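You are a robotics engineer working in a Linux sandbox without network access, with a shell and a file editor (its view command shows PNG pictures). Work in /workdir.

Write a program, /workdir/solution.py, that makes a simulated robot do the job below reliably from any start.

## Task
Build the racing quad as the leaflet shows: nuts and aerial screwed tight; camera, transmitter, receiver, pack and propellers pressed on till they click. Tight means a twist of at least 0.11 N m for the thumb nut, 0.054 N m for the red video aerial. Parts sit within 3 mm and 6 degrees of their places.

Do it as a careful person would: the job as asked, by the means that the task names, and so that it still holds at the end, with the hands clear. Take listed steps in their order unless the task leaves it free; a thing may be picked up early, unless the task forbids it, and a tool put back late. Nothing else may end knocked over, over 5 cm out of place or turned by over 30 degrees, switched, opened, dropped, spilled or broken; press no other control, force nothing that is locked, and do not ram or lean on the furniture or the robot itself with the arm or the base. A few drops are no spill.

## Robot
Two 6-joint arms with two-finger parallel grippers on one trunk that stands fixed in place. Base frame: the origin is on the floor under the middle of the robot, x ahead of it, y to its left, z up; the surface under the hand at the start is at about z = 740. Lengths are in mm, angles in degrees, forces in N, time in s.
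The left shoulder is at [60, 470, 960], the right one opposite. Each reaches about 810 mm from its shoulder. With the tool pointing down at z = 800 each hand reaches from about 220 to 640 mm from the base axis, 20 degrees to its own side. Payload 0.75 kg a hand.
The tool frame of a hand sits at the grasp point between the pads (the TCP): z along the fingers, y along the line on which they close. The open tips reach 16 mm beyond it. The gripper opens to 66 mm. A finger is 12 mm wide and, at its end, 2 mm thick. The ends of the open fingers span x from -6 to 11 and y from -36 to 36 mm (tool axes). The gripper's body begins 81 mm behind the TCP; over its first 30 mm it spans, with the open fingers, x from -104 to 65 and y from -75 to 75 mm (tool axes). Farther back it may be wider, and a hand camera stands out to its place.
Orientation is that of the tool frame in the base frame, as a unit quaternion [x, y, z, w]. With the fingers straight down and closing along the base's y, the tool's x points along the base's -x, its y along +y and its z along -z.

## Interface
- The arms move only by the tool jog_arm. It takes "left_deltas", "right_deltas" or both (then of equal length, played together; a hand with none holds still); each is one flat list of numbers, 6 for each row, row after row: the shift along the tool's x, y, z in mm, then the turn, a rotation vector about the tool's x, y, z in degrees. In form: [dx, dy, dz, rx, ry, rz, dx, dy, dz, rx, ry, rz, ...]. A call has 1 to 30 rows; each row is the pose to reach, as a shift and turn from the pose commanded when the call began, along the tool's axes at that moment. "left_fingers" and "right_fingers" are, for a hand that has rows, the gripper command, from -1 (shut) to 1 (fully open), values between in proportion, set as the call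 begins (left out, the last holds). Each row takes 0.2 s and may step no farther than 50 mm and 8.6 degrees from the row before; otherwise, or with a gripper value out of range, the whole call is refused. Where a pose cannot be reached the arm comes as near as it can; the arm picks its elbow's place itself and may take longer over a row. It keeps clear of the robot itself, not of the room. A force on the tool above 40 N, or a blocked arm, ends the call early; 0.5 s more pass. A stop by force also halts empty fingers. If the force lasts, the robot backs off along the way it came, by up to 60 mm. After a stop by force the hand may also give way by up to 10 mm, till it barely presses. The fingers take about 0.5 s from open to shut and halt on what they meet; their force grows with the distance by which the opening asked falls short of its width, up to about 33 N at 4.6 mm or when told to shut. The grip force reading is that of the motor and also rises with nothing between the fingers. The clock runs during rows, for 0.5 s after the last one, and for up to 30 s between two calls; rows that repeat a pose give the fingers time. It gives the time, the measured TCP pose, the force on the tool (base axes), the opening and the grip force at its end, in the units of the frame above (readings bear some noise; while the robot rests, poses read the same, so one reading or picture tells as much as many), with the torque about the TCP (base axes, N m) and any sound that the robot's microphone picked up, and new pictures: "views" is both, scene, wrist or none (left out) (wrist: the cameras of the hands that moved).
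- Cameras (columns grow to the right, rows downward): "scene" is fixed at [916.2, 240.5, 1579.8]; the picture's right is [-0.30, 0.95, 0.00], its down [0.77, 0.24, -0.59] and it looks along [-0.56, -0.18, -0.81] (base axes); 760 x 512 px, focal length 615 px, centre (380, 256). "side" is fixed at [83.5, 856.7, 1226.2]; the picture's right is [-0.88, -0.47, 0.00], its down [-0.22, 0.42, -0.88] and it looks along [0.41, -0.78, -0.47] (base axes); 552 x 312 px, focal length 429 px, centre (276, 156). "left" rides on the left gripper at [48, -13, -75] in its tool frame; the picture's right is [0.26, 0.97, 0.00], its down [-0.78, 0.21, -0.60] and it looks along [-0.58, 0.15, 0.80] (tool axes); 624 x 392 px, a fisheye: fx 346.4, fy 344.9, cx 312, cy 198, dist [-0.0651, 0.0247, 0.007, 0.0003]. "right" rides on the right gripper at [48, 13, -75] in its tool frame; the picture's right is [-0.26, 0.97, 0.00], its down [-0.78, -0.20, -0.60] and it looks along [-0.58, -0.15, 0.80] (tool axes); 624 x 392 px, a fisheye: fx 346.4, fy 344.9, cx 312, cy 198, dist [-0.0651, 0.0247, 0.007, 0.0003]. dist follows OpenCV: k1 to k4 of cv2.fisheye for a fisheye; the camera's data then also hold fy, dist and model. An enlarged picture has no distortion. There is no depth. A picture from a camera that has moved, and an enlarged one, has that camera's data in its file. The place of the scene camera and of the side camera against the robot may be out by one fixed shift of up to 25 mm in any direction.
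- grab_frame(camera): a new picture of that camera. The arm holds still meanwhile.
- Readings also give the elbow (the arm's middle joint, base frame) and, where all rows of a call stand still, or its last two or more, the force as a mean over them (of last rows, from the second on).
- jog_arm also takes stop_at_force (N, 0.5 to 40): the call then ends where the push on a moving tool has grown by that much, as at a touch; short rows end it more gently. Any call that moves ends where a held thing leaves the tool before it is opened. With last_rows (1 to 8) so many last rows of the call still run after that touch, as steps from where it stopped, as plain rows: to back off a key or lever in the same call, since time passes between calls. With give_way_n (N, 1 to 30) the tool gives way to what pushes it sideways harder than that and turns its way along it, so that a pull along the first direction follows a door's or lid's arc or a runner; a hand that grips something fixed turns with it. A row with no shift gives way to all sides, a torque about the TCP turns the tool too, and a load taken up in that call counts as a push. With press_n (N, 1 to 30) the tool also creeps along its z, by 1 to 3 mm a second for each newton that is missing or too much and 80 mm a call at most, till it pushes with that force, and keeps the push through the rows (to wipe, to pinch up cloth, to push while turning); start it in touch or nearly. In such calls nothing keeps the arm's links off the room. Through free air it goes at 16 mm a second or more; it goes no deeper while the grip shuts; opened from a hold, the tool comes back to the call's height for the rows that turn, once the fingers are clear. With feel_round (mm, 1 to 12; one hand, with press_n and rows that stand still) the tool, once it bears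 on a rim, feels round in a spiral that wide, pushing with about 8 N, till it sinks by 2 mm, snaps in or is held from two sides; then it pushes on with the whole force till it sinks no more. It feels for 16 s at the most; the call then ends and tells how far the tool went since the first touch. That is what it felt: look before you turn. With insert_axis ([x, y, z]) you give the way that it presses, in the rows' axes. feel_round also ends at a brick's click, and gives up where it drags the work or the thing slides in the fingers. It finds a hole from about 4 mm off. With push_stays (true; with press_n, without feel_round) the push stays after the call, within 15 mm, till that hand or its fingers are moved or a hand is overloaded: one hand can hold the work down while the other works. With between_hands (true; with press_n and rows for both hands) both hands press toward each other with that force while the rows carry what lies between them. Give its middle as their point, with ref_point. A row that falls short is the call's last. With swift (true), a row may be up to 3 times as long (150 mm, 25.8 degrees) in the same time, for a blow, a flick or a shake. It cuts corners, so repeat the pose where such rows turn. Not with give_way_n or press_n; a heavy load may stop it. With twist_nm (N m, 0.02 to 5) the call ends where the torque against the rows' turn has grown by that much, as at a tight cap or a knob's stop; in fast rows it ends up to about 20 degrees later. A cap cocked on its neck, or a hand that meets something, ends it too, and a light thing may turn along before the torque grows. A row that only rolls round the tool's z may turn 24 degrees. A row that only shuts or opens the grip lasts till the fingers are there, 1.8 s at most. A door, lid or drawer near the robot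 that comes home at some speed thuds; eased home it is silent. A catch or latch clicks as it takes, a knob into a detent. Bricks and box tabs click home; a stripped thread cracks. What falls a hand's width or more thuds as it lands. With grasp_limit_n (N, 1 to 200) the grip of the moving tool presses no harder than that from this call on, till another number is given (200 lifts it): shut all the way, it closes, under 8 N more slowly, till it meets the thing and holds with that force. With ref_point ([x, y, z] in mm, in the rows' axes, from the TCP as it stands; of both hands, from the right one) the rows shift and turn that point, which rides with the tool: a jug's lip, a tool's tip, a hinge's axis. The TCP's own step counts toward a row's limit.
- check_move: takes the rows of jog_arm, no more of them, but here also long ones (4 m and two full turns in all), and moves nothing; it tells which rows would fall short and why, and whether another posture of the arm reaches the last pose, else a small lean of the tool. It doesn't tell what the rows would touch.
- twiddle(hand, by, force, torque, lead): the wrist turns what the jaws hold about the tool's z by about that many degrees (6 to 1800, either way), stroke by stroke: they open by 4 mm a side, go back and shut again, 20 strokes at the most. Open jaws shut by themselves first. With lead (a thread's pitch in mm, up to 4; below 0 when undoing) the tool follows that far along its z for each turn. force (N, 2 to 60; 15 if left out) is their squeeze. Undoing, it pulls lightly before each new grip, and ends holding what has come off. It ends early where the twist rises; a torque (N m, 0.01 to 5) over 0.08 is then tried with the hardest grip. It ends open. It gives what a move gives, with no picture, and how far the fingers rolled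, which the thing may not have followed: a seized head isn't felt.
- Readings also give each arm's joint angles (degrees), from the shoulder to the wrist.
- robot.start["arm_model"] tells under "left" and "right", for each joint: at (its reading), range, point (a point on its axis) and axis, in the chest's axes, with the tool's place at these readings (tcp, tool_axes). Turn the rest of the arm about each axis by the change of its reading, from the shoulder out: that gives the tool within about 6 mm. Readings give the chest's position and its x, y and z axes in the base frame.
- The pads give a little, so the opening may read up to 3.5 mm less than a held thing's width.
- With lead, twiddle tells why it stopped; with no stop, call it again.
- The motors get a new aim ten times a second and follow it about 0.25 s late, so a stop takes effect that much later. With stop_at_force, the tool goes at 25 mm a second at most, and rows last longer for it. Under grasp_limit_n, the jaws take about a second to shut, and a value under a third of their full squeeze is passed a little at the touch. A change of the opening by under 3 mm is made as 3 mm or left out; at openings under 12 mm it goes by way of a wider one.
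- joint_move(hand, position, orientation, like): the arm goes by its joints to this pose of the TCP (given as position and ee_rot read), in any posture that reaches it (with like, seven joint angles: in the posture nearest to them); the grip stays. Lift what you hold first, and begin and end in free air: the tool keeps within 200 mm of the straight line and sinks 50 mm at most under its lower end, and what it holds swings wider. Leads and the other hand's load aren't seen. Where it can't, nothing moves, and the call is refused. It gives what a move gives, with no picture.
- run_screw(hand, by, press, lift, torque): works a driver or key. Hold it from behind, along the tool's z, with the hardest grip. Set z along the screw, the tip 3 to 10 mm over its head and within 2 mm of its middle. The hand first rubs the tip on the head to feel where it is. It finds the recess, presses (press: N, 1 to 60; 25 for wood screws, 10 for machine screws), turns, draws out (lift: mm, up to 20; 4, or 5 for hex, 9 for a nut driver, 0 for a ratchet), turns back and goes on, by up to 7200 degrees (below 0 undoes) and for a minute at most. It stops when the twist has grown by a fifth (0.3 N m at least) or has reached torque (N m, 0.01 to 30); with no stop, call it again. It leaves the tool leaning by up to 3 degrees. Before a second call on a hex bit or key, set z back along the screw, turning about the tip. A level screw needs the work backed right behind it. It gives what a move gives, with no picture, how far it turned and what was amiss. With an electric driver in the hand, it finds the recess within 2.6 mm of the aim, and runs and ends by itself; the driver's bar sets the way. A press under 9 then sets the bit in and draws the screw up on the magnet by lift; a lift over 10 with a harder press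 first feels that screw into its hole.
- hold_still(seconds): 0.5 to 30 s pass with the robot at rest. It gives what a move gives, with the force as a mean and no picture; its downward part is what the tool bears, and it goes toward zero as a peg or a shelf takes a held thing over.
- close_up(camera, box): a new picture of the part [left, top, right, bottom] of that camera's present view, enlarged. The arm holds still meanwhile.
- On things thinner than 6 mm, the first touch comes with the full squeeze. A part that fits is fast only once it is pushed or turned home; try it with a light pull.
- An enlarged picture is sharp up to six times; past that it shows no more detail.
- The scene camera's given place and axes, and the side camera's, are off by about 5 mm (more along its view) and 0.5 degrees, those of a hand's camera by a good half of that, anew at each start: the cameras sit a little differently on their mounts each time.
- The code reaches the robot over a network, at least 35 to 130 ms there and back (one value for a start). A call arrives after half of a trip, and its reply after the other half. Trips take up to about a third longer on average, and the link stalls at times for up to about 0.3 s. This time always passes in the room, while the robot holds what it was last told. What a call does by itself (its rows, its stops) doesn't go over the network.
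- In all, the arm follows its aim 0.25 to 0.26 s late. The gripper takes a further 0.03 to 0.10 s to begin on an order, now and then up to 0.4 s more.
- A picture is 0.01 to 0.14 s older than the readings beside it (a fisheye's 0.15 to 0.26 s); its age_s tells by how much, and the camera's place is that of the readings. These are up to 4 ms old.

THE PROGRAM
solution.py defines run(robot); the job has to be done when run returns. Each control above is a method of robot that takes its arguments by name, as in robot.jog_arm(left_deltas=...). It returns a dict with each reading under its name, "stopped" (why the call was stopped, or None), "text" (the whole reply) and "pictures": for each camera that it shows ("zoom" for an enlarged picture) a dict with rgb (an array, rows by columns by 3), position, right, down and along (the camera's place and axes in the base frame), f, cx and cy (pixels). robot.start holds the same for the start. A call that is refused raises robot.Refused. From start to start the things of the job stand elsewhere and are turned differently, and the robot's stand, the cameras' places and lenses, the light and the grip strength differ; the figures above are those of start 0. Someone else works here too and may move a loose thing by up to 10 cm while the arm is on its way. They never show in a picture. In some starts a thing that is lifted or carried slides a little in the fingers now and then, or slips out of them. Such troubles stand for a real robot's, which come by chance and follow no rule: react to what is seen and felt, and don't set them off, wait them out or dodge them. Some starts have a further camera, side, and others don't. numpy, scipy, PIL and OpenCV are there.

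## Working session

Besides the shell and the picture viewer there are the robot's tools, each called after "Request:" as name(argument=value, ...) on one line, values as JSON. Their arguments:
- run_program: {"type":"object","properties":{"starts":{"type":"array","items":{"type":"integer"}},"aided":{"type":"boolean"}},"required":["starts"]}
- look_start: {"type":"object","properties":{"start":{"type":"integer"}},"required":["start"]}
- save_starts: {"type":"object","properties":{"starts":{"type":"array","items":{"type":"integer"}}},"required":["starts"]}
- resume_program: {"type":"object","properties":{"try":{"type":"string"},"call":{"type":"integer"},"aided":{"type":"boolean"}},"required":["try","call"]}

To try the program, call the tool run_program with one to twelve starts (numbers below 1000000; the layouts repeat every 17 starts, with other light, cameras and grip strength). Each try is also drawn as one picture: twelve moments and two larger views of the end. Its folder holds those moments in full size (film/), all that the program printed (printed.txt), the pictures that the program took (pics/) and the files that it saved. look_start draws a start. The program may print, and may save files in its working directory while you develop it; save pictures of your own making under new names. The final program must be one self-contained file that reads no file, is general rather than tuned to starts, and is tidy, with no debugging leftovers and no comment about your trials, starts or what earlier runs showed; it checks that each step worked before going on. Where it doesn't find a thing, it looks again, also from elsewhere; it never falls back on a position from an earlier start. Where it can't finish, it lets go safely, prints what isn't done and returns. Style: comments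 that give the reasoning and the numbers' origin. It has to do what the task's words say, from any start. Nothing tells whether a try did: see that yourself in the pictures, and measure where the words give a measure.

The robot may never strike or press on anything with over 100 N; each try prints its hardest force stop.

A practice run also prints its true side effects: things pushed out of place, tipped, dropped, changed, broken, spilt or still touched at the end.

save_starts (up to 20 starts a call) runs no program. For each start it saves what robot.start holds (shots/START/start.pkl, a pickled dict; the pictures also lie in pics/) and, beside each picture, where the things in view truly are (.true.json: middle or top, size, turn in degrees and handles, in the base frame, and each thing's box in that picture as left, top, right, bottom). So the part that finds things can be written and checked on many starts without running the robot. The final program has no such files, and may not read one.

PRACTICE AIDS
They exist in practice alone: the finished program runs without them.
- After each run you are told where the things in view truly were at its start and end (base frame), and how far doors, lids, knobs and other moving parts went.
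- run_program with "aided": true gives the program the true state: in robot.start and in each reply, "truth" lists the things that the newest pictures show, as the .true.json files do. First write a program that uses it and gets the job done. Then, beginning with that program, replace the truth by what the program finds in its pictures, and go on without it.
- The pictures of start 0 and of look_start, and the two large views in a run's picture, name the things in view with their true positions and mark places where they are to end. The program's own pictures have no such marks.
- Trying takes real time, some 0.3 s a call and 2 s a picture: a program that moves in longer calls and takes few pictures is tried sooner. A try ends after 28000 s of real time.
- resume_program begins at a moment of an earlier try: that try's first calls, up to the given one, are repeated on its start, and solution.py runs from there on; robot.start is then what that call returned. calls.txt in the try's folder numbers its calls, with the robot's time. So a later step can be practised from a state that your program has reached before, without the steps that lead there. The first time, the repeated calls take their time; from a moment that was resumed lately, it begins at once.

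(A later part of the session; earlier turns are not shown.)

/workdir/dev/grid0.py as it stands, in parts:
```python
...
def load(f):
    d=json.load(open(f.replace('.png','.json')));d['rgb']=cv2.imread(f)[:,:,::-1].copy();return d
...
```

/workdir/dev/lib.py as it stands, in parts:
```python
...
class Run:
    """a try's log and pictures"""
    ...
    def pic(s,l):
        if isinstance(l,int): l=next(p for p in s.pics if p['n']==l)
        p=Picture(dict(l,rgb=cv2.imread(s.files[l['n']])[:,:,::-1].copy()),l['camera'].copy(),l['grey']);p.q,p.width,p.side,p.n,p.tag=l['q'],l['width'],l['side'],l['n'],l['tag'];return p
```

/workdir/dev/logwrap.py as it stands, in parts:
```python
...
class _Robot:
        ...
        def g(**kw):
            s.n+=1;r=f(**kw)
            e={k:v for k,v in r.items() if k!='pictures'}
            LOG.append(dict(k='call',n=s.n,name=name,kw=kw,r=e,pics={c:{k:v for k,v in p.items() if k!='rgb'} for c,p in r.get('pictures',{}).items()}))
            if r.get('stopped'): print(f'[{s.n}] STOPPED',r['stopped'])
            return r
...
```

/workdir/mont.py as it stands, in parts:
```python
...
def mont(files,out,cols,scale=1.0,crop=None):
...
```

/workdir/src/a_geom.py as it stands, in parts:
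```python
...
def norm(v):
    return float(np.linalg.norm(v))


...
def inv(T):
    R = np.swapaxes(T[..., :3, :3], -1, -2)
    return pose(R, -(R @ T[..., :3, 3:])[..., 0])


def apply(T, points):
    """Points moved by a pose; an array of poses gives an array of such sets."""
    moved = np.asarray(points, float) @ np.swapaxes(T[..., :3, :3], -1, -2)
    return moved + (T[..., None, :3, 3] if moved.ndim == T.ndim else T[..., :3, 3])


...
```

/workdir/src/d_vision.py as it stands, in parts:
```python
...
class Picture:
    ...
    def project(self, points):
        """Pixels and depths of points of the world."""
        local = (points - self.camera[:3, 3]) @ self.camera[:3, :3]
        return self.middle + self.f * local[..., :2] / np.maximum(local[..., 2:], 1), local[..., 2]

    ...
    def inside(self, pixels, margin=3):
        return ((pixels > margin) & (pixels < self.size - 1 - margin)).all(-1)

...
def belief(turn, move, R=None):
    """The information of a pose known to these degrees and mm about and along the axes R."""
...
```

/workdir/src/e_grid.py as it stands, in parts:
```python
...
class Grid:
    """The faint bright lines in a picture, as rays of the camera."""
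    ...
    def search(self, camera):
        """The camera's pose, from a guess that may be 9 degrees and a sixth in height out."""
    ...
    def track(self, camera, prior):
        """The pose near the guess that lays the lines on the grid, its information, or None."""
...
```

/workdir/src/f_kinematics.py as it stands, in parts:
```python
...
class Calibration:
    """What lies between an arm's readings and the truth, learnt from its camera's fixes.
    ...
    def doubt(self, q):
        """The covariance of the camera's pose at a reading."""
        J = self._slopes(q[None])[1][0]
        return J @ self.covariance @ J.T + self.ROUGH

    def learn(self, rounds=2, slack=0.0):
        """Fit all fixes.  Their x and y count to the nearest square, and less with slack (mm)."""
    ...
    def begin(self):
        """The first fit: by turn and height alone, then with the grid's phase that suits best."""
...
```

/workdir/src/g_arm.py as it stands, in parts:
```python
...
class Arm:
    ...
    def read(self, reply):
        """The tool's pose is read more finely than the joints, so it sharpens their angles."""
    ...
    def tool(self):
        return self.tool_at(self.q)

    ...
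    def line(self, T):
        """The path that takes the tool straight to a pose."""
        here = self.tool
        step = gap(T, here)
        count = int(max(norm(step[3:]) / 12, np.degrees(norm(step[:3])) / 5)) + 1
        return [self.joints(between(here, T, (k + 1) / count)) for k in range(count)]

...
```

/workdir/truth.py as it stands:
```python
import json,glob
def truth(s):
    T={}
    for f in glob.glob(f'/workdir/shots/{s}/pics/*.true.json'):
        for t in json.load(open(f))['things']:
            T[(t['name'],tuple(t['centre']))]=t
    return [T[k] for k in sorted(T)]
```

View /workdir/start0/pics/000_scene.png

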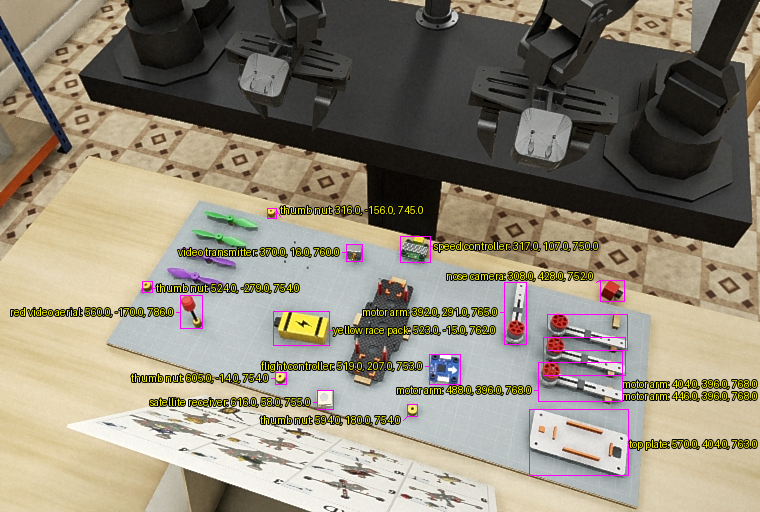

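Request:
run_program(starts=[26,27,28,29,30,31,32,33])

```text
start 26: the program ran to its end; ended at 101 s after 59 calls; force stops 0; side effects: none; picture: runs/015_start26/film.png
truly, at the start (base frame, mm): motor arm middle [362.0, 178.0, 754.0], turned 107.0 degrees; motor arm middle [454.0, 246.0, 768.0], turned -90.0 degrees; motor arm middle [496.0, 246.0, 768.0], turned -90.0 degrees; motor arm middle [538.0, 246.0, 768.0], turned -90.0 degrees; speed controller middle [492.0, 61.0, 753.0], turned -176.0 degrees; flight controller middle [551.0, 141.0, 753.0], turned -91.0 degrees; top plate middle [620.0, 254.0, 763.0], turned 0.0 degrees; nose camera middle [367.0, -108.0, 755.0], turned 147.0 degrees; video transmitter middle [565.0, 334.0, 760.0], turned 67.0 degrees; thumb nut middle [521.0, -199.0, 754.0], turned -142.0 degrees; thumb nut middle [616.0, -351.0, 754.0], turned -91.0 degrees; thumb nut middle [448.0, -162.0, 754.0], turned -54.0 degrees; thumb nut middle [368.0, -406.0, 745.0], turned 88.0 degrees; satellite receiver middle [643.0, 98.0, 755.0], turned -117.0 degrees; yellow race pack middle [367.0, -27.0, 758.0], turned 0.0 degrees; red video aerial middle [610.0, -320.0, 786.0], turned -90.0 degrees
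truly, at the end (base frame, mm): motor arm middle [362.0, 178.0, 754.0], turned 107.0 degrees; motor arm middle [454.0, 246.0, 768.0], turned -90.0 degrees; motor arm middle [496.0, 246.0, 768.0], turned -90.0 degrees; motor arm middle [538.0, 246.0, 768.0], turned -90.0 degrees; speed controller middle [492.0, 61.0, 753.0], turned -176.0 degrees; flight controller middle [551.0, 141.0, 753.0], turned -91.0 degrees; top plate middle [620.0, 254.0, 763.0], turned 0.0 degrees; nose camera middle [367.0, -108.0, 755.0], turned 147.0 degrees; video transmitter middle [565.0, 334.0, 760.0], turned 67.0 degrees; thumb nut middle [521.0, -199.0, 754.0], turned -142.0 degrees; thumb nut middle [616.0, -351.0, 754.0], turned -91.0 degrees; thumb nut middle [448.0, -162.0, 754.0], turned -54.0 degrees; thumb nut middle [368.0, -406.0, 745.0], turned 88.0 degrees; satellite receiver middle [643.0, 98.0, 755.0], turned -117.0 degrees; yellow race pack middle [367.0, -27.0, 758.0], turned 0.0 degrees; red video aerial middle [610.0, -320.0, 786.0], turned -90.0 degrees
left 8 [0.29 0.18 0.05 0.89 1.23 1.06] [ 0.74  0.65 -1.04 -2.04  0.42 -0.97] [-13.55  -7.64   1.57]
right 9 [0.04 0.05 0.04 0.25 0.41 0.14] [ 0.8   0.18 -0.26 -2.74 -0.48  3.27] [ 7.71 -7.47  3.74]
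cpu 3

start 27: the program ran to its end; ended at 104 s after 59 calls; force stops 0; side effects: none; picture: runs/015_start27/film.png
truly, at the start (base frame, mm): motor arm middle [362.0, 396.0, 768.0], turned -90.0 degrees; motor arm middle [404.0, 396.0, 768.0], turned -90.0 degrees; motor arm middle [446.0, 396.0, 768.0], turned -90.0 degrees; motor arm middle [488.0, 396.0, 768.0], turned -90.0 degrees; speed controller middle [378.0, 280.0, 753.0], turned -90.0 degrees; flight controller middle [329.0, 9.0, 751.0], turned -29.0 degrees; top plate middle [446.0, 231.0, 759.0], turned 14.0 degrees; nose camera middle [618.0, 271.0, 758.0], turned -28.0 degrees; video transmitter middle [430.0, -85.0, 760.0], turned -10.0 degrees; thumb nut middle [565.0, 22.0, 754.0], turned 87.0 degrees; thumb nut middle [342.0, 96.0, 754.0], turned -65.0 degrees; thumb nut middle [366.0, 165.0, 754.0], turned -127.0 degrees; thumb nut middle [490.0, -123.0, 754.0], turned 29.0 degrees; satellite receiver middle [531.0, 247.0, 755.0], turned -102.0 degrees; yellow race pack middle [596.0, -30.0, 762.0], turned -72.0 degrees; red video aerial middle [560.0, -170.0, 786.0], turned -90.0 degrees
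truly, at the end (base frame, mm): motor arm middle [362.0, 396.0, 768.0], turned -90.0 degrees; motor arm middle [404.0, 396.0, 768.0], turned -90.0 degrees; motor arm middle [446.0, 396.0, 768.0], turned -90.0 degrees; motor arm middle [488.0, 396.0, 768.0], turned -90.0 degrees; speed controller middle [378.0, 280.0, 753.0], turned -90.0 degrees; flight controller middle [329.0, 9.0, 751.0], turned -29.0 degrees; top plate middle [446.0, 231.0, 759.0], turned 14.0 degrees; nose camera middle [618.0, 271.0, 758.0], turned -28.0 degrees; video transmitter middle [430.0, -85.0, 760.0], turned -10.0 degrees; thumb nut middle [565.0, 22.0, 754.0], turned 87.0 degrees; thumb nut middle [342.0, 96.0, 754.0], turned -65.0 degrees; thumb nut middle [366.0, 165.0, 754.0], turned -127.0 degrees; thumb nut middle [490.0, -123.0, 754.0], turned 29.0 degrees; satellite receiver middle [531.0, 247.0, 755.0], turned -102.0 degrees; yellow race pack middle [596.0, -30.0, 762.0], turned -72.0 degrees; red video aerial middle [560.0, -170.0, 786.0], turned -90.0 degrees
left 9 [0.06 0.06 0.08 0.39 0.41 0.44] [ 0.17 -0.14 -0.63 -0.43 -0.84  3.54] [-4.35  0.75  2.55]
right 9 [0.23 0.24 0.14 1.48 1.45 0.37] [-0.21 -0.17 -0.72  0.14  0.61  0.87] [-0.75  0.06 -2.38]
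cpu 4

start 28: the program ran to its end; ended at 102 s after 59 calls; force stops 0; side effects: none; picture: runs/015_start28/film.png
truly, at the start (base frame, mm): motor arm middle [312.0, 296.0, 768.0], turned -90.0 degrees; motor arm middle [354.0, 296.0, 768.0], turned -90.0 degrees; motor arm middle [396.0, 296.0, 768.0], turned -90.0 degrees; motor arm middle [438.0, 296.0, 768.0], turned -90.0 degrees; speed controller middle [315.0, 120.0, 753.0], turned 5.0 degrees; flight controller middle [515.0, 93.0, 753.0], turned -113.0 degrees; top plate middle [520.0, 304.0, 763.0], turned 0.0 degrees; nose camera middle [270.0, -182.0, 753.0], turned -180.0 degrees; video transmitter middle [323.0, -115.0, 760.0], turned -43.0 degrees; thumb nut middle [413.0, 115.0, 754.0], turned 19.0 degrees; thumb nut middle [337.0, -384.0, 754.0], turned 44.0 degrees; thumb nut middle [301.0, -402.0, 746.0], turned 173.0 degrees; thumb nut middle [475.0, -374.0, 754.0], turned 16.0 degrees; satellite receiver middle [502.0, 403.0, 751.0], turned -174.0 degrees; yellow race pack middle [421.0, -151.0, 762.0], turned 11.0 degrees; red video aerial middle [510.0, -270.0, 786.0], turned -90.0 degrees
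truly, at the end (base frame, mm): motor arm middle [312.0, 296.0, 768.0], turned -90.0 degrees; motor arm middle [354.0, 296.0, 768.0], turned -90.0 degrees; motor arm middle [396.0, 296.0, 768.0], turned -90.0 degrees; motor arm middle [438.0, 296.0, 768.0], turned -90.0 degrees; speed controller middle [315.0, 120.0, 753.0], turned 5.0 degrees; flight controller middle [515.0, 93.0, 753.0], turned -113.0 degrees; top plate middle [520.0, 304.0, 763.0], turned 0.0 degrees; nose camera middle [270.0, -182.0, 753.0], turned -180.0 degrees; video transmitter middle [323.0, -115.0, 760.0], turned -43.0 degrees; thumb nut middle [413.0, 115.0, 754.0], turned 19.0 degrees; thumb nut middle [337.0, -384.0, 754.0], turned 44.0 degrees; thumb nut middle [301.0, -402.0, 746.0], turned 173.0 degrees; thumb nut middle [475.0, -374.0, 754.0], turned 16.0 degrees; satellite receiver middle [502.0, 403.0, 751.0], turned -174.0 degrees; yellow race pack middle [421.0, -151.0, 762.0], turned 11.0 degrees; red video aerial middle [510.0, -270.0, 786.0], turned -90.0 degrees
left 8 [0.11 0.22 0.07 0.75 0.56 0.43] [ 0.46  0.86 -1.22 -1.59 -1.85  1.13] [0.6  2.37 1.81]
right 8 [0.1  0.18 0.05 0.85 0.58 0.53] [ 0.34 -0.34 -0.64 -1.06 -0.17  1.29] [-10.61  -0.03  -3.25]
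cpu 3

start 29: the program ran to its end; ended at 103 s after 59 calls; force stops 0; side effects: none; picture: runs/015_start29/film.png
truly, at the start (base frame, mm): motor arm middle [318.0, 193.0, 756.0], turned -91.0 degrees; motor arm middle [494.0, 132.0, 765.0], turned 30.0 degrees; motor arm middle [446.0, 246.0, 768.0], turned -90.0 degrees; motor arm middle [488.0, 246.0, 768.0], turned -90.0 degrees; speed controller middle [367.0, 29.0, 753.0], turned 113.0 degrees; flight controller middle [601.0, 109.0, 753.0], turned 168.0 degrees; top plate middle [570.0, 255.0, 763.0], turned 0.0 degrees; nose camera middle [567.0, 48.0, 758.0], turned 77.0 degrees; video transmitter middle [306.0, -87.0, 752.0], turned -97.0 degrees; thumb nut middle [403.0, -248.0, 754.0], turned 43.0 degrees; thumb nut middle [368.0, -92.0, 754.0], turned 8.0 degrees; thumb nut middle [613.0, -187.0, 754.0], turned -142.0 degrees; thumb nut middle [604.0, -133.0, 754.0], turned -54.0 degrees; satellite receiver middle [539.0, -131.0, 755.0], turned -166.0 degrees; yellow race pack middle [471.0, -180.0, 762.0], turned -137.0 degrees; red video aerial middle [560.0, -320.0, 786.0], turned -90.0 degrees
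truly, at the end (base frame, mm): motor arm middle [318.0, 193.0, 756.0], turned -91.0 degrees; motor arm middle [494.0, 132.0, 765.0], turned 30.0 degrees; motor arm middle [446.0, 246.0, 768.0], turned -90.0 degrees; motor arm middle [488.0, 246.0, 768.0], turned -90.0 degrees; speed controller middle [367.0, 29.0, 753.0], turned 113.0 degrees; flight controller middle [601.0, 109.0, 753.0], turned 168.0 degrees; top plate middle [570.0, 255.0, 763.0], turned 0.0 degrees; nose camera middle [567.0, 48.0, 758.0], turned 77.0 degrees; video transmitter middle [306.0, -87.0, 752.0], turned -97.0 degrees; thumb nut middle [403.0, -248.0, 754.0], turned 43.0 degrees; thumb nut middle [368.0, -92.0, 754.0], turned 8.0 degrees; thumb nut middle [613.0, -187.0, 754.0], turned -142.0 degrees; thumb nut middle [604.0, -133.0, 754.0], turned -54.0 degrees; satellite receiver middle [539.0, -131.0, 755.0], turned -166.0 degrees; yellow race pack middle [471.0, -180.0, 762.0], turned -137.0 degrees; red video aerial middle [560.0, -320.0, 786.0], turned -90.0 degrees
left 8 [0.4  0.42 0.08 2.44 1.78 1.18] [-1.24  0.18 -0.12  3.78  0.42 -1.5 ] [ 2.98  8.95 -1.55]
right 7 [0.13 0.23 0.07 1.03 0.55 0.26] [-0.13 -1.13 -1.11  0.79  2.44  1.71] [ 1.92  8.27 -4.9 ]
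cpu 3

start 30: the program ran to its end; ended at 102 s after 59 calls; force stops 0; side effects: none; picture: runs/015_start30/film.png
truly, at the start (base frame, mm): motor arm middle [356.0, 271.0, 768.0], turned 86.0 degrees; motor arm middle [404.0, 246.0, 768.0], turned -90.0 degrees; motor arm middle [446.0, 246.0, 768.0], turned -90.0 degrees; motor arm middle [488.0, 246.0, 768.0], turned -90.0 degrees; speed controller middle [316.0, -21.0, 750.0], turned 121.0 degrees; flight controller middle [453.0, 148.0, 753.0], turned 77.0 degrees; top plate middle [570.0, 255.0, 763.0], turned 0.0 degrees; nose camera middle [578.0, 91.0, 758.0], turned -111.0 degrees; video transmitter middle [510.0, 355.0, 749.0], turned 174.0 degrees; thumb nut middle [524.0, 23.0, 754.0], turned -32.0 degrees; thumb nut middle [485.0, -161.0, 754.0], turned -33.0 degrees; thumb nut middle [346.0, 48.0, 754.0], turned -114.0 degrees; thumb nut middle [354.0, -130.0, 754.0], turned -72.0 degrees; satellite receiver middle [434.0, 86.0, 755.0], turned -100.0 degrees; yellow race pack middle [547.0, -169.0, 762.0], turned -139.0 degrees; red video aerial middle [560.0, -320.0, 786.0], turned -90.0 degrees
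truly, at the end (base frame, mm): motor arm middle [356.0, 271.0, 768.0], turned 86.0 degrees; motor arm middle [404.0, 246.0, 768.0], turned -90.0 degrees; motor arm middle [446.0, 246.0, 768.0], turned -90.0 degrees; motor arm middle [488.0, 246.0, 768.0], turned -90.0 degrees; speed controller middle [316.0, -21.0, 750.0], turned 121.0 degrees; flight controller middle [453.0, 148.0, 753.0], turned 77.0 degrees; top plate middle [570.0, 255.0, 763.0], turned 0.0 degrees; nose camera middle [578.0, 91.0, 758.0], turned -111.0 degrees; video transmitter middle [510.0, 355.0, 749.0], turned 174.0 degrees; thumb nut middle [524.0, 23.0, 754.0], turned -32.0 degrees; thumb nut middle [485.0, -161.0, 754.0], turned -33.0 degrees; thumb nut middle [346.0, 48.0, 754.0], turned -114.0 degrees; thumb nut middle [354.0, -130.0, 754.0], turned -72.0 degrees; satellite receiver middle [434.0, 86.0, 755.0], turned -100.0 degrees; yellow race pack middle [547.0, -169.0, 762.0], turned -139.0 degrees; red video aerial middle [560.0, -320.0, 786.0], turned -90.0 degrees
left 8 [0.73 0.62 0.09 3.39 3.08 1.82] [ 0.03 -0.16  0.28  0.01 -0.8  -1.56] [-23.66  -9.49   0.26]
right 9 [0.09 0.03 0.04 0.23 0.37 0.24] [-0.34 -0.42 -0.68  0.91  0.27  1.2 ] [-0.34  9.41 -0.68]
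cpu 3

start 31: the program ran to its end; ended at 102 s after 59 calls; force stops 0; side effects: none; picture: runs/015_start31/film.png
truly, at the start (base frame, mm): motor arm middle [312.0, 196.0, 768.0], turned -90.0 degrees; motor arm middle [354.0, 196.0, 768.0], turned -90.0 degrees; motor arm middle [396.0, 196.0, 768.0], turned -90.0 degrees; motor arm middle [438.0, 196.0, 768.0], turned -90.0 degrees; speed controller middle [291.0, 75.0, 753.0], turned 119.0 degrees; flight controller middle [458.0, 13.0, 753.0], turned 22.0 degrees; top plate middle [520.0, 204.0, 763.0], turned 0.0 degrees; nose camera middle [287.0, -110.0, 758.0], turned -148.0 degrees; video transmitter middle [555.0, -2.0, 760.0], turned 30.0 degrees; thumb nut middle [513.0, -181.0, 754.0], turned 106.0 degrees; thumb nut middle [300.0, -155.0, 754.0], turned -86.0 degrees; thumb nut middle [574.0, -394.0, 754.0], turned -23.0 degrees; thumb nut middle [300.0, -59.0, 754.0], turned -26.0 degrees; satellite receiver middle [358.0, 9.0, 755.0], turned 68.0 degrees; yellow race pack middle [567.0, -178.0, 762.0], turned 8.0 degrees; red video aerial middle [510.0, -370.0, 786.0], turned -90.0 degrees
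truly, at the end (base frame, mm): motor arm middle [312.0, 196.0, 768.0], turned -90.0 degrees; motor arm middle [354.0, 196.0, 768.0], turned -90.0 degrees; motor arm middle [396.0, 196.0, 768.0], turned -90.0 degrees; motor arm middle [438.0, 196.0, 768.0], turned -90.0 degrees; speed controller middle [291.0, 75.0, 753.0], turned 119.0 degrees; flight controller middle [458.0, 13.0, 753.0], turned 22.0 degrees; top plate middle [520.0, 204.0, 763.0], turned 0.0 degrees; nose camera middle [287.0, -110.0, 758.0], turned -148.0 degrees; video transmitter middle [555.0, -2.0, 760.0], turned 30.0 degrees; thumb nut middle [513.0, -181.0, 754.0], turned 106.0 degrees; thumb nut middle [300.0, -155.0, 754.0], turned -86.0 degrees; thumb nut middle [574.0, -394.0, 754.0], turned -23.0 degrees; thumb nut middle [300.0, -59.0, 754.0], turned -26.0 degrees; satellite receiver middle [358.0, 9.0, 755.0], turned 68.0 degrees; yellow race pack middle [567.0, -178.0, 762.0], turned 8.0 degrees; red video aerial middle [510.0, -370.0, 786.0], turned -90.0 degrees
left 8 [0.55 0.72 0.24 2.55 2.85 0.88] [-0.16 -1.25 -0.79  1.04  0.49 -2.46] [-9.99  0.68 -2.62]
right 9 [0.08 0.21 0.04 0.96 0.43 0.56] [ 0.12 -1.49 -1.74 -0.28  2.33 -2.46] [ 9.99 -1.33 -8.55]
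cpu 3

start 32: the program ran to its end; ended at 108 s after 59 calls; force stops 0; side effects: none; picture: runs/015_start32/film.png
truly, at the start (base frame, mm): motor arm middle [381.0, -2.0, 762.0], turned 60.0 degrees; motor arm middle [400.0, 329.0, 762.0], turned -107.0 degrees; motor arm middle [496.0, 246.0, 768.0], turned -90.0 degrees; motor arm middle [538.0, 246.0, 768.0], turned -90.0 degrees; speed controller middle [409.0, 115.0, 753.0], turned -162.0 degrees; flight controller middle [652.0, 110.0, 753.0], turned -133.0 degrees; top plate middle [620.0, 254.0, 763.0], turned 0.0 degrees; nose camera middle [595.0, 90.0, 758.0], turned -118.0 degrees; video transmitter middle [508.0, 58.0, 760.0], turned -74.0 degrees; thumb nut middle [469.0, -242.0, 754.0], turned -163.0 degrees; thumb nut middle [369.0, -107.0, 745.0], turned -46.0 degrees; thumb nut middle [371.0, -220.0, 745.0], turned -146.0 degrees; thumb nut middle [575.0, -424.0, 754.0], turned -63.0 degrees; satellite receiver middle [371.0, 236.0, 752.0], turned 29.0 degrees; yellow race pack middle [602.0, -220.0, 762.0], turned 28.0 degrees; red video aerial middle [610.0, -320.0, 786.0], turned -90.0 degrees
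truly, at the end (base frame, mm): motor arm middle [381.0, -2.0, 762.0], turned 60.0 degrees; motor arm middle [400.0, 329.0, 762.0], turned -107.0 degrees; motor arm middle [496.0, 246.0, 768.0], turned -90.0 degrees; motor arm middle [538.0, 246.0, 768.0], turned -90.0 degrees; speed controller middle [409.0, 115.0, 753.0], turned -162.0 degrees; flight controller middle [652.0, 110.0, 753.0], turned -133.0 degrees; top plate middle [620.0, 254.0, 763.0], turned 0.0 degrees; nose camera middle [595.0, 90.0, 758.0], turned -118.0 degrees; video transmitter middle [508.0, 58.0, 760.0], turned -74.0 degrees; thumb nut middle [469.0, -242.0, 754.0], turned -163.0 degrees; thumb nut middle [369.0, -107.0, 745.0], turned -46.0 degrees; thumb nut middle [371.0, -220.0, 745.0], turned -146.0 degrees; thumb nut middle [575.0, -424.0, 754.0], turned -63.0 degrees; satellite receiver middle [371.0, 236.0, 752.0], turned 29.0 degrees; yellow race pack middle [602.0, -220.0, 762.0], turned 28.0 degrees; red video aerial middle [610.0, -320.0, 786.0], turned -90.0 degrees
left 7 [0.05 0.57 0.13 2.85 0.41 0.99] [ 0.26 -0.2  -1.84 -0.56  0.31 -3.36] [ 5.92 11.4  -3.44]
right 9 [0.08 0.12 0.07 0.63 0.41 0.32] [ 0.44 -0.95 -0.98 -1.98 -0.23 -1.8 ] [-12.87  11.89  -2.42]
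cpu 3

start 33: the program ran to its end; ended at 107 s after 59 calls; force stops 0; side effects: none; picture: runs/015_start33/film.png
truly, at the start (base frame, mm): motor arm middle [362.0, 346.0, 768.0], turned -90.0 degrees; motor arm middle [404.0, 346.0, 768.0], turned -90.0 degrees; motor arm middle [446.0, 346.0, 768.0], turned -90.0 degrees; motor arm middle [488.0, 346.0, 768.0], turned -90.0 degrees; speed controller middle [340.0, 210.0, 753.0], turned -145.0 degrees; flight controller middle [480.0, 177.0, 753.0], turned -2.0 degrees; top plate middle [570.0, 354.0, 763.0], turned 0.0 degrees; nose camera middle [356.0, 78.0, 758.0], turned -1.0 degrees; video transmitter middle [610.0, 186.0, 760.0], turned 123.0 degrees; thumb nut middle [519.0, 125.0, 754.0], turned 50.0 degrees; thumb nut middle [430.0, -110.0, 754.0], turned 23.0 degrees; thumb nut middle [510.0, -23.0, 754.0], turned 127.0 degrees; thumb nut middle [370.0, 142.0, 754.0], turned -63.0 degrees; satellite receiver middle [539.0, 173.0, 755.0], turned 12.0 degrees; yellow race pack middle [614.0, 61.0, 762.0], turned 156.0 degrees; red video aerial middle [560.0, -220.0, 786.0], turned -90.0 degrees
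truly, at the end (base frame, mm): motor arm middle [362.0, 346.0, 768.0], turned -90.0 degrees; motor arm middle [404.0, 346.0, 768.0], turned -90.0 degrees; motor arm middle [446.0, 346.0, 768.0], turned -90.0 degrees; motor arm middle [488.0, 346.0, 768.0], turned -90.0 degrees; speed controller middle [340.0, 210.0, 753.0], turned -145.0 degrees; flight controller middle [480.0, 177.0, 753.0], turned -2.0 degrees; top plate middle [570.0, 354.0, 763.0], turned 0.0 degrees; nose camera middle [356.0, 78.0, 758.0], turned -1.0 degrees; video transmitter middle [610.0, 186.0, 760.0], turned 123.0 degrees; thumb nut middle [519.0, 125.0, 754.0], turned 50.0 degrees; thumb nut middle [430.0, -110.0, 754.0], turned 23.0 degrees; thumb nut middle [510.0, -23.0, 754.0], turned 127.0 degrees; thumb nut middle [370.0, 142.0, 754.0], turned -63.0 degrees; satellite receiver middle [539.0, 173.0, 755.0], turned 12.0 degrees; yellow race pack middle [614.0, 61.0, 762.0], turned 156.0 degrees; red video aerial middle [560.0, -220.0, 786.0], turned -90.0 degrees
left 9 [0.07 0.08 0.03 0.48 0.49 0.19] [-0.13 -0.5  -0.15 -0.09  2.49  0.34] [-12.86  11.4   -4.45]
right 9 [0.04 0.1  0.06 0.53 0.23 0.26] [-0.46 -0.15 -0.37  1.26  1.36 -3.32] [ 5.25  9.24 -0.51]
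cpu 3
```

```bash
cd /workdir && cat mont.py && cat > /tmp/a.py <<'E'
exec(open('/workdir/dev/lib.py').read())
r=Run('014_start18')
mont([r.pic(l).rgb[:,:,::-1] for l in r.pics if l['tag']=='survey'],'pics/m.png',6,.5)
E
python3 /tmp/a.py
```

```text
import sys,cv2,numpy as np
def mont(files,out,cols,scale=1.0,crop=None):
    ims=[]
    for f in files:
        im=cv2.imread(f) if isinstance(f,str) else f
        if crop: im=im[crop[1]:crop[3],crop[0]:crop[2]]
        if scale!=1: im=cv2.resize(im,None,fx=scale,fy=scale,interpolation=cv2.INTER_AREA if scale<1 else cv2.INTER_CUBIC)
        ims.append(im)
    h=max(i.shape[0] for i in ims);w=max(i.shape[1] for i in ims)
    rows=(len(ims)+cols-1)//cols
    M=np.zeros((h*rows,w*cols,3),np.uint8)
    for k,i in enumerate(ims):
        M[k//cols*h:k//cols*h+i.shape[0],k%cols*w:k%cols*w+i.shape[1]]=i
    cv2.imwrite(out,M)
if __name__=='__main__':
    mont(sys.argv[4:],sys.argv[1],int(sys.argv[2]),float(sys.argv[3]))
```

View /workdir/pics/m.png

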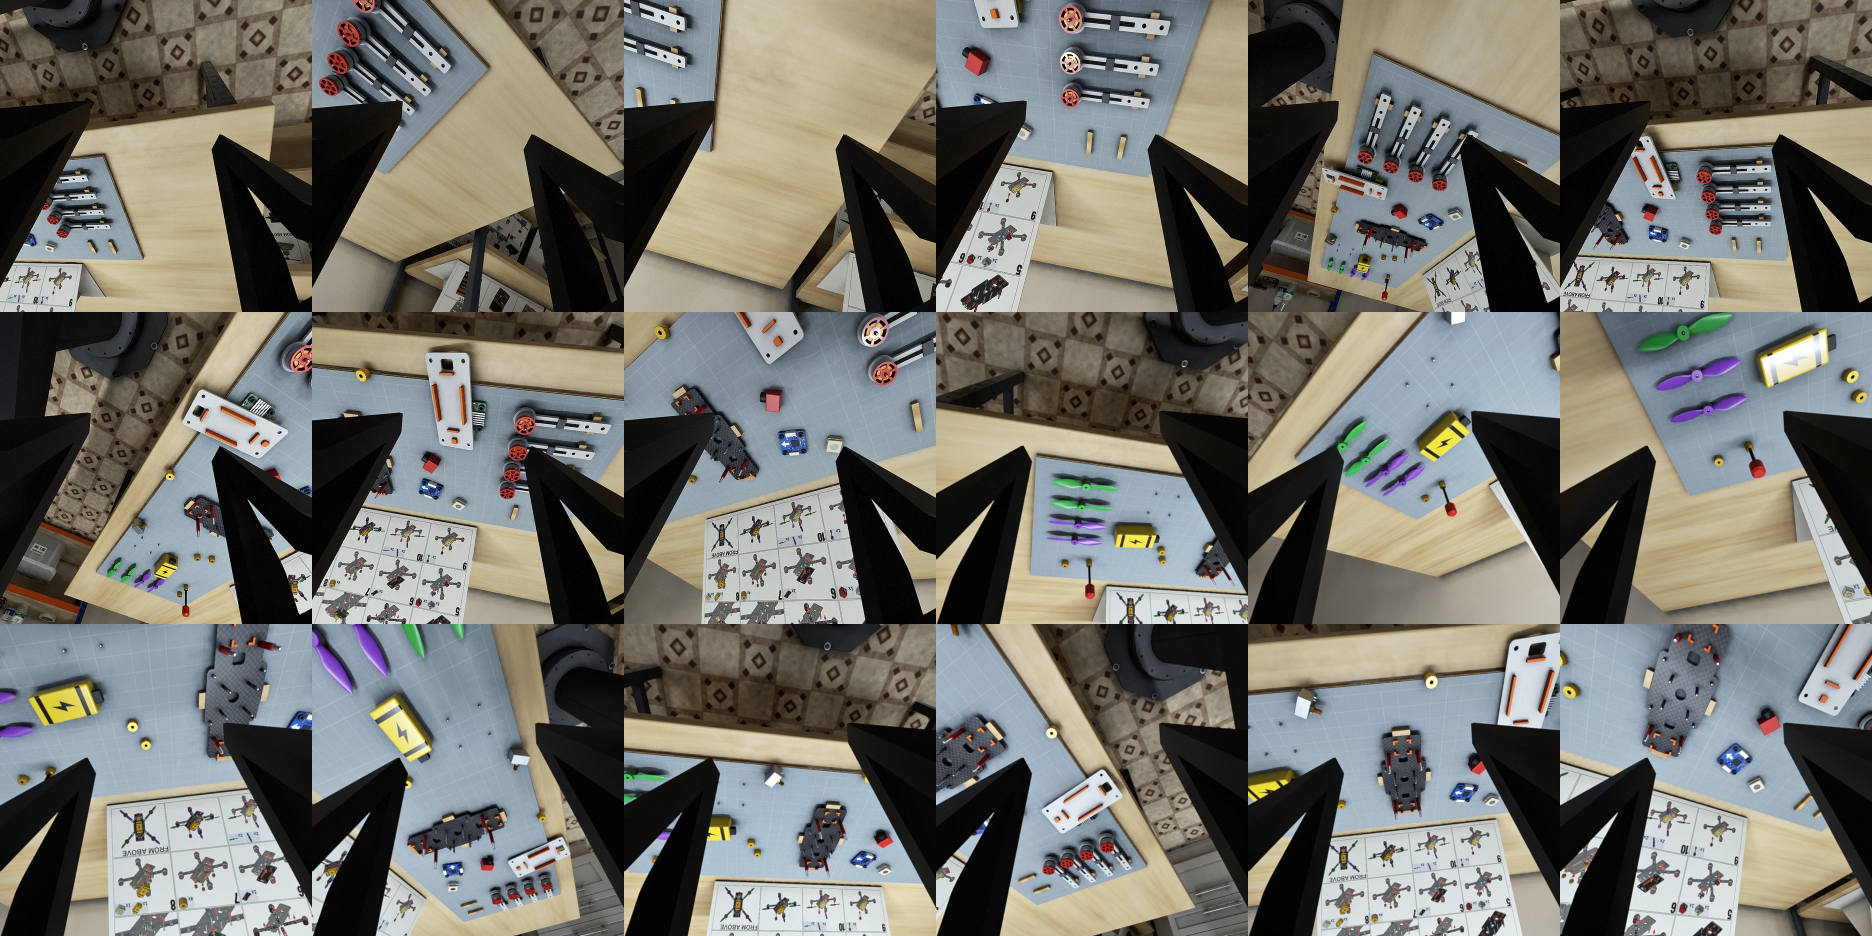

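```bash
cd /workdir && cat > dev/prep.py <<'E'
"""calibrate every survey run once; store cameras -> dev/surveys.pkl"""
exec(open('/workdir/dev/lib.py').read())
out={}
for name in sorted(glob.glob('runs/01[345]_*')):
  r=Run(name[5:]);start=int(name.split('start')[1]);cams={};xs=[]
  for k,(h,sg) in enumerate((('left',1),('right',-1))):
    M=r.notes[0]['mount'][k];C=Calibration(np.array([60,470.*sg,960]),M)
    P=[r.pic(l) for l in r.pics if l['tag']=='survey' and l['side']==h]
    for p in P:
        p.camera=C.tool(p.q)@M;g=Grid(p);o=g.search(p.camera) if g.usable else None
        if o: C.fixes.append((p.q,o[0],np.linalg.inv(o[1]+belief(30,100))))
    C.begin();F=[]
    for p in P:
        p.camera=C.tool(p.q)@M;g=Grid(p);o=g.track(p.camera,np.linalg.inv(C.doubt(p.q))/4) if g.usable else None
        if o: F.append((p.q,o[0],np.linalg.inv(o[1]+belief(30,100))))
    C.fixes=F;m=C.learn(3);m[:,:3]*=57.3
    for p in P:
        p.camera=C.tool(p.q)@M;g=Grid(p);o=g.track(p.camera,np.linalg.inv(C.doubt(p.q))) if g.usable else None
        cams[p.n]=o[0] if o else p.camera
    print(name,h,len(F),m.std(0),C.x[27:30]);xs.append(C.x)
  out[start%17]=dict(name=name[5:],cams=cams,x=xs,mount=r.notes[0]['mount'])
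pickle.dump(out,open('dev/surveys.pkl','wb'))
E
python3 dev/prep.py | awk '{print substr($0,10,120)}' | tail -18
cat > /tmp/a.py <<'E'
exec(open('/workdir/dev/lib.py').read())
S=pickle.load(open('dev/surveys.pkl','rb'));ims=[]
for lay in (1,2,0):
  s=S[lay];r=Run(s['name']);st=[]
  X0,Y0=np.meshgrid(np.arange(180,780,1.),np.arange(-600,600,1.),indexing='ij');W=np.dstack([X0,Y0,X0*0+745])
  for n,c in s['cams'].items():
    p=r.pic(n);p.camera=c;px,d=p.project(W);im=cv2.remap(p.rgb,px.astype(np.float32),None,1).astype(np.float32)
    ok=p.inside(px)&(d>20)&(d<520)&(im.max(2)>45);im[~ok]=np.nan;st.append(im[::2,::2])
  m=np.nan_to_num(np.nanmedian(np.array(st),0)).astype(np.uint8)[:,:,::-1].copy();m=cv2.resize(m,None,fx=2,fy=2)
  for x in range(200,780,100): cv2.line(m,(0,x-180),(30,x-180),(0,0,255));cv2.putText(m,str(x),(32,x-176),0,.4,(0,0,255))
  for y in range(-500,600,100): cv2.line(m,(y+600,0),(y+600,20),(0,0,255));cv2.putText(m,str(y),(y+590,32),0,.4,(0,0,255))
  ims.append(m)
mont(ims,'pics/m.png',1,.9)
E
python3 /tmp/a.py 2>/dev/null
```

```text
start25 left 9 [0.08 0.06 0.06 0.36 0.35 0.27] [ 3.53 -6.57  2.5 ]
start25 right 9 [0.06 0.06 0.09 0.41 0.31 0.35] [-0.77 12.   -1.81]
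start26 left 9 [0.09 0.05 0.05 0.28 0.4  0.36] [ 6.74 12.22  1.37]
start26 right 9 [0.04 0.07 0.04 0.33 0.38 0.17] [ 7.76 12.37  3.98]
start27 left 9 [0.06 0.05 0.07 0.38 0.4  0.37] [-4.85  0.72  3.29]
start27 right 9 [0.07 0.07 0.04 0.42 0.35 0.36] [-0.3  -0.4  -1.52]
start28 left 9 [0.07 0.07 0.04 0.31 0.37 0.41] [1.38 2.27 1.16]
start28 right 9 [0.09 0.12 0.05 0.62 0.4  0.35] [-10.37   1.67  -1.17]
start29 left 9 [0.09 0.07 0.04 0.31 0.39 0.39] [  1.72 -11.17  -1.65]
start29 right 9 [0.09 0.07 0.06 0.32 0.39 0.31] [ 2.48  9.61 -2.97]
start30 left 9 [0.09 0.06 0.06 0.35 0.47 0.26] [-4.81 -8.96  1.65]
start30 right 9 [0.07 0.04 0.04 0.28 0.34 0.25] [-0.25  9.58 -0.28]
start31 left 8 [0.06 0.12 0.06 0.55 0.54 0.47] [8.94 0.08 5.92]
start31 right 9 [0.07 0.14 0.06 0.5  0.38 0.41] [-8.83  1.22  0.88]
start32 left 9 [0.12 0.05 0.05 0.3  0.52 0.35] [ 6.12 11.59  0.87]
start32 right 9 [0.04 0.05 0.05 0.24 0.13 0.27] [ 6.45 11.79 -0.32]
start33 left 9 [0.06 0.08 0.03 0.44 0.47 0.2 ] [-12.85  11.02  -2.45]
start33 right 9 [0.08 0.06 0.06 0.31 0.3  0.23] [ 4.74  9.27 -1.96]
```

View /workdir/pics/m.png

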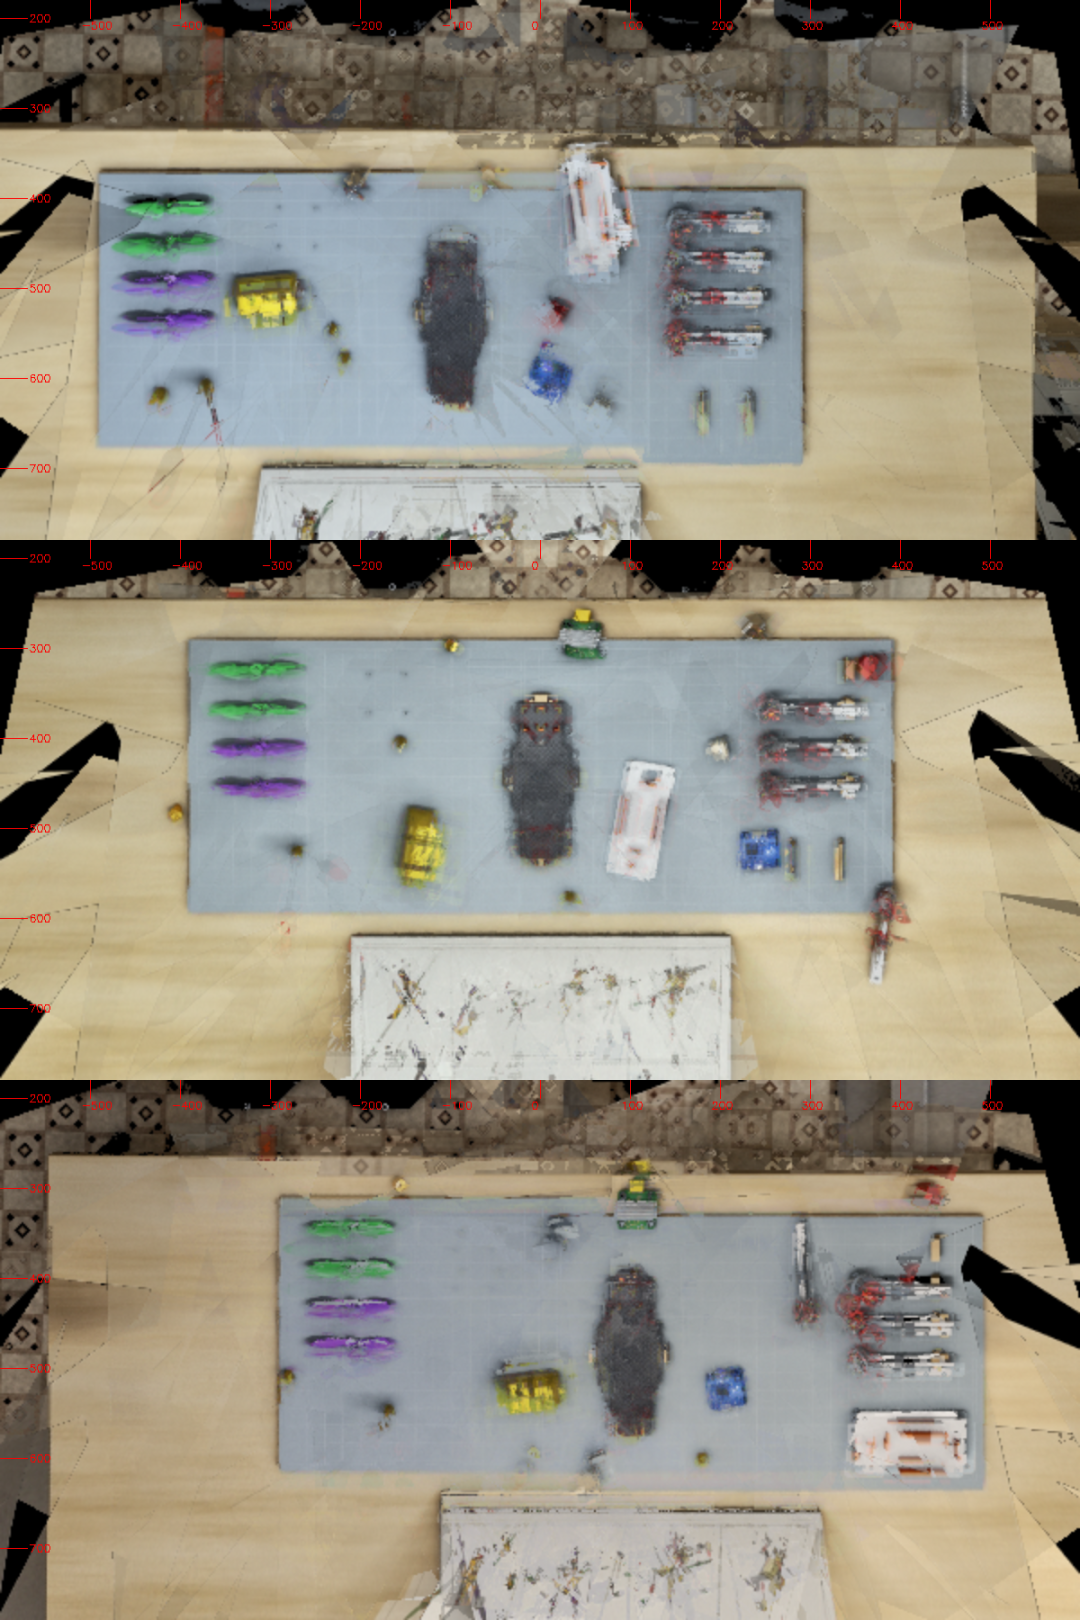

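```bash
cd /workdir; cat > /tmp/a.py <<'E'
exec(open('/workdir/dev/lib.py').read())
from truth import truth
S=pickle.load(open('dev/surveys.pkl','rb'));ims=[]
for nm in ('video','satel'):
 for lay in range(0,17,2):
  s=S[lay];r=Run(s['name']);t=[t for t in truth(lay) if t['name'].startswith(nm)]
  if not t: continue
  c=np.array(t[0]['centre']);out=[]
  for l in r.pics:
    if l['tag']!='survey': continue
    k=l['side']=='right';cam=s['cams'][l['n']];w=c+s['x'][k][27:30]*[1,1,0]
    loc=apply(inv(cam),w);px=loc[:2]/loc[2]*l['f']+312
    if loc[2]>0 and 40<px[0]<584 and 40<px[1]<330: out.append((norm(loc),l,px,loc[2]))
  out.sort(key=lambda o:o[0])
  for d,l,px,z in (out*3)[:3]:
    p=r.pic(l);h=int(30*l['f']/z);im=cv2.getRectSubPix((np.clip(p.balanced*160,0,255)).astype(np.uint8),(2*h,2*h),tuple(map(float,px)));ims.append(cv2.resize(im[:,:,::-1],(150,150),interpolation=cv2.INTER_CUBIC))
  print(lay,p.grey)
mont(ims,'pics/m.png',9)
E
python3 /tmp/a.py | head -9
```

```text
0 [170. 176. 178.]
2 [161. 172. 178.]
4 [181. 186. 185.]
6 [167. 170. 173.]
8 [167. 176. 181.]
10 [152. 164. 169.]
12 [177. 182. 188.]
14 [208. 216. 221.]
16 [144. 158. 164.]
```

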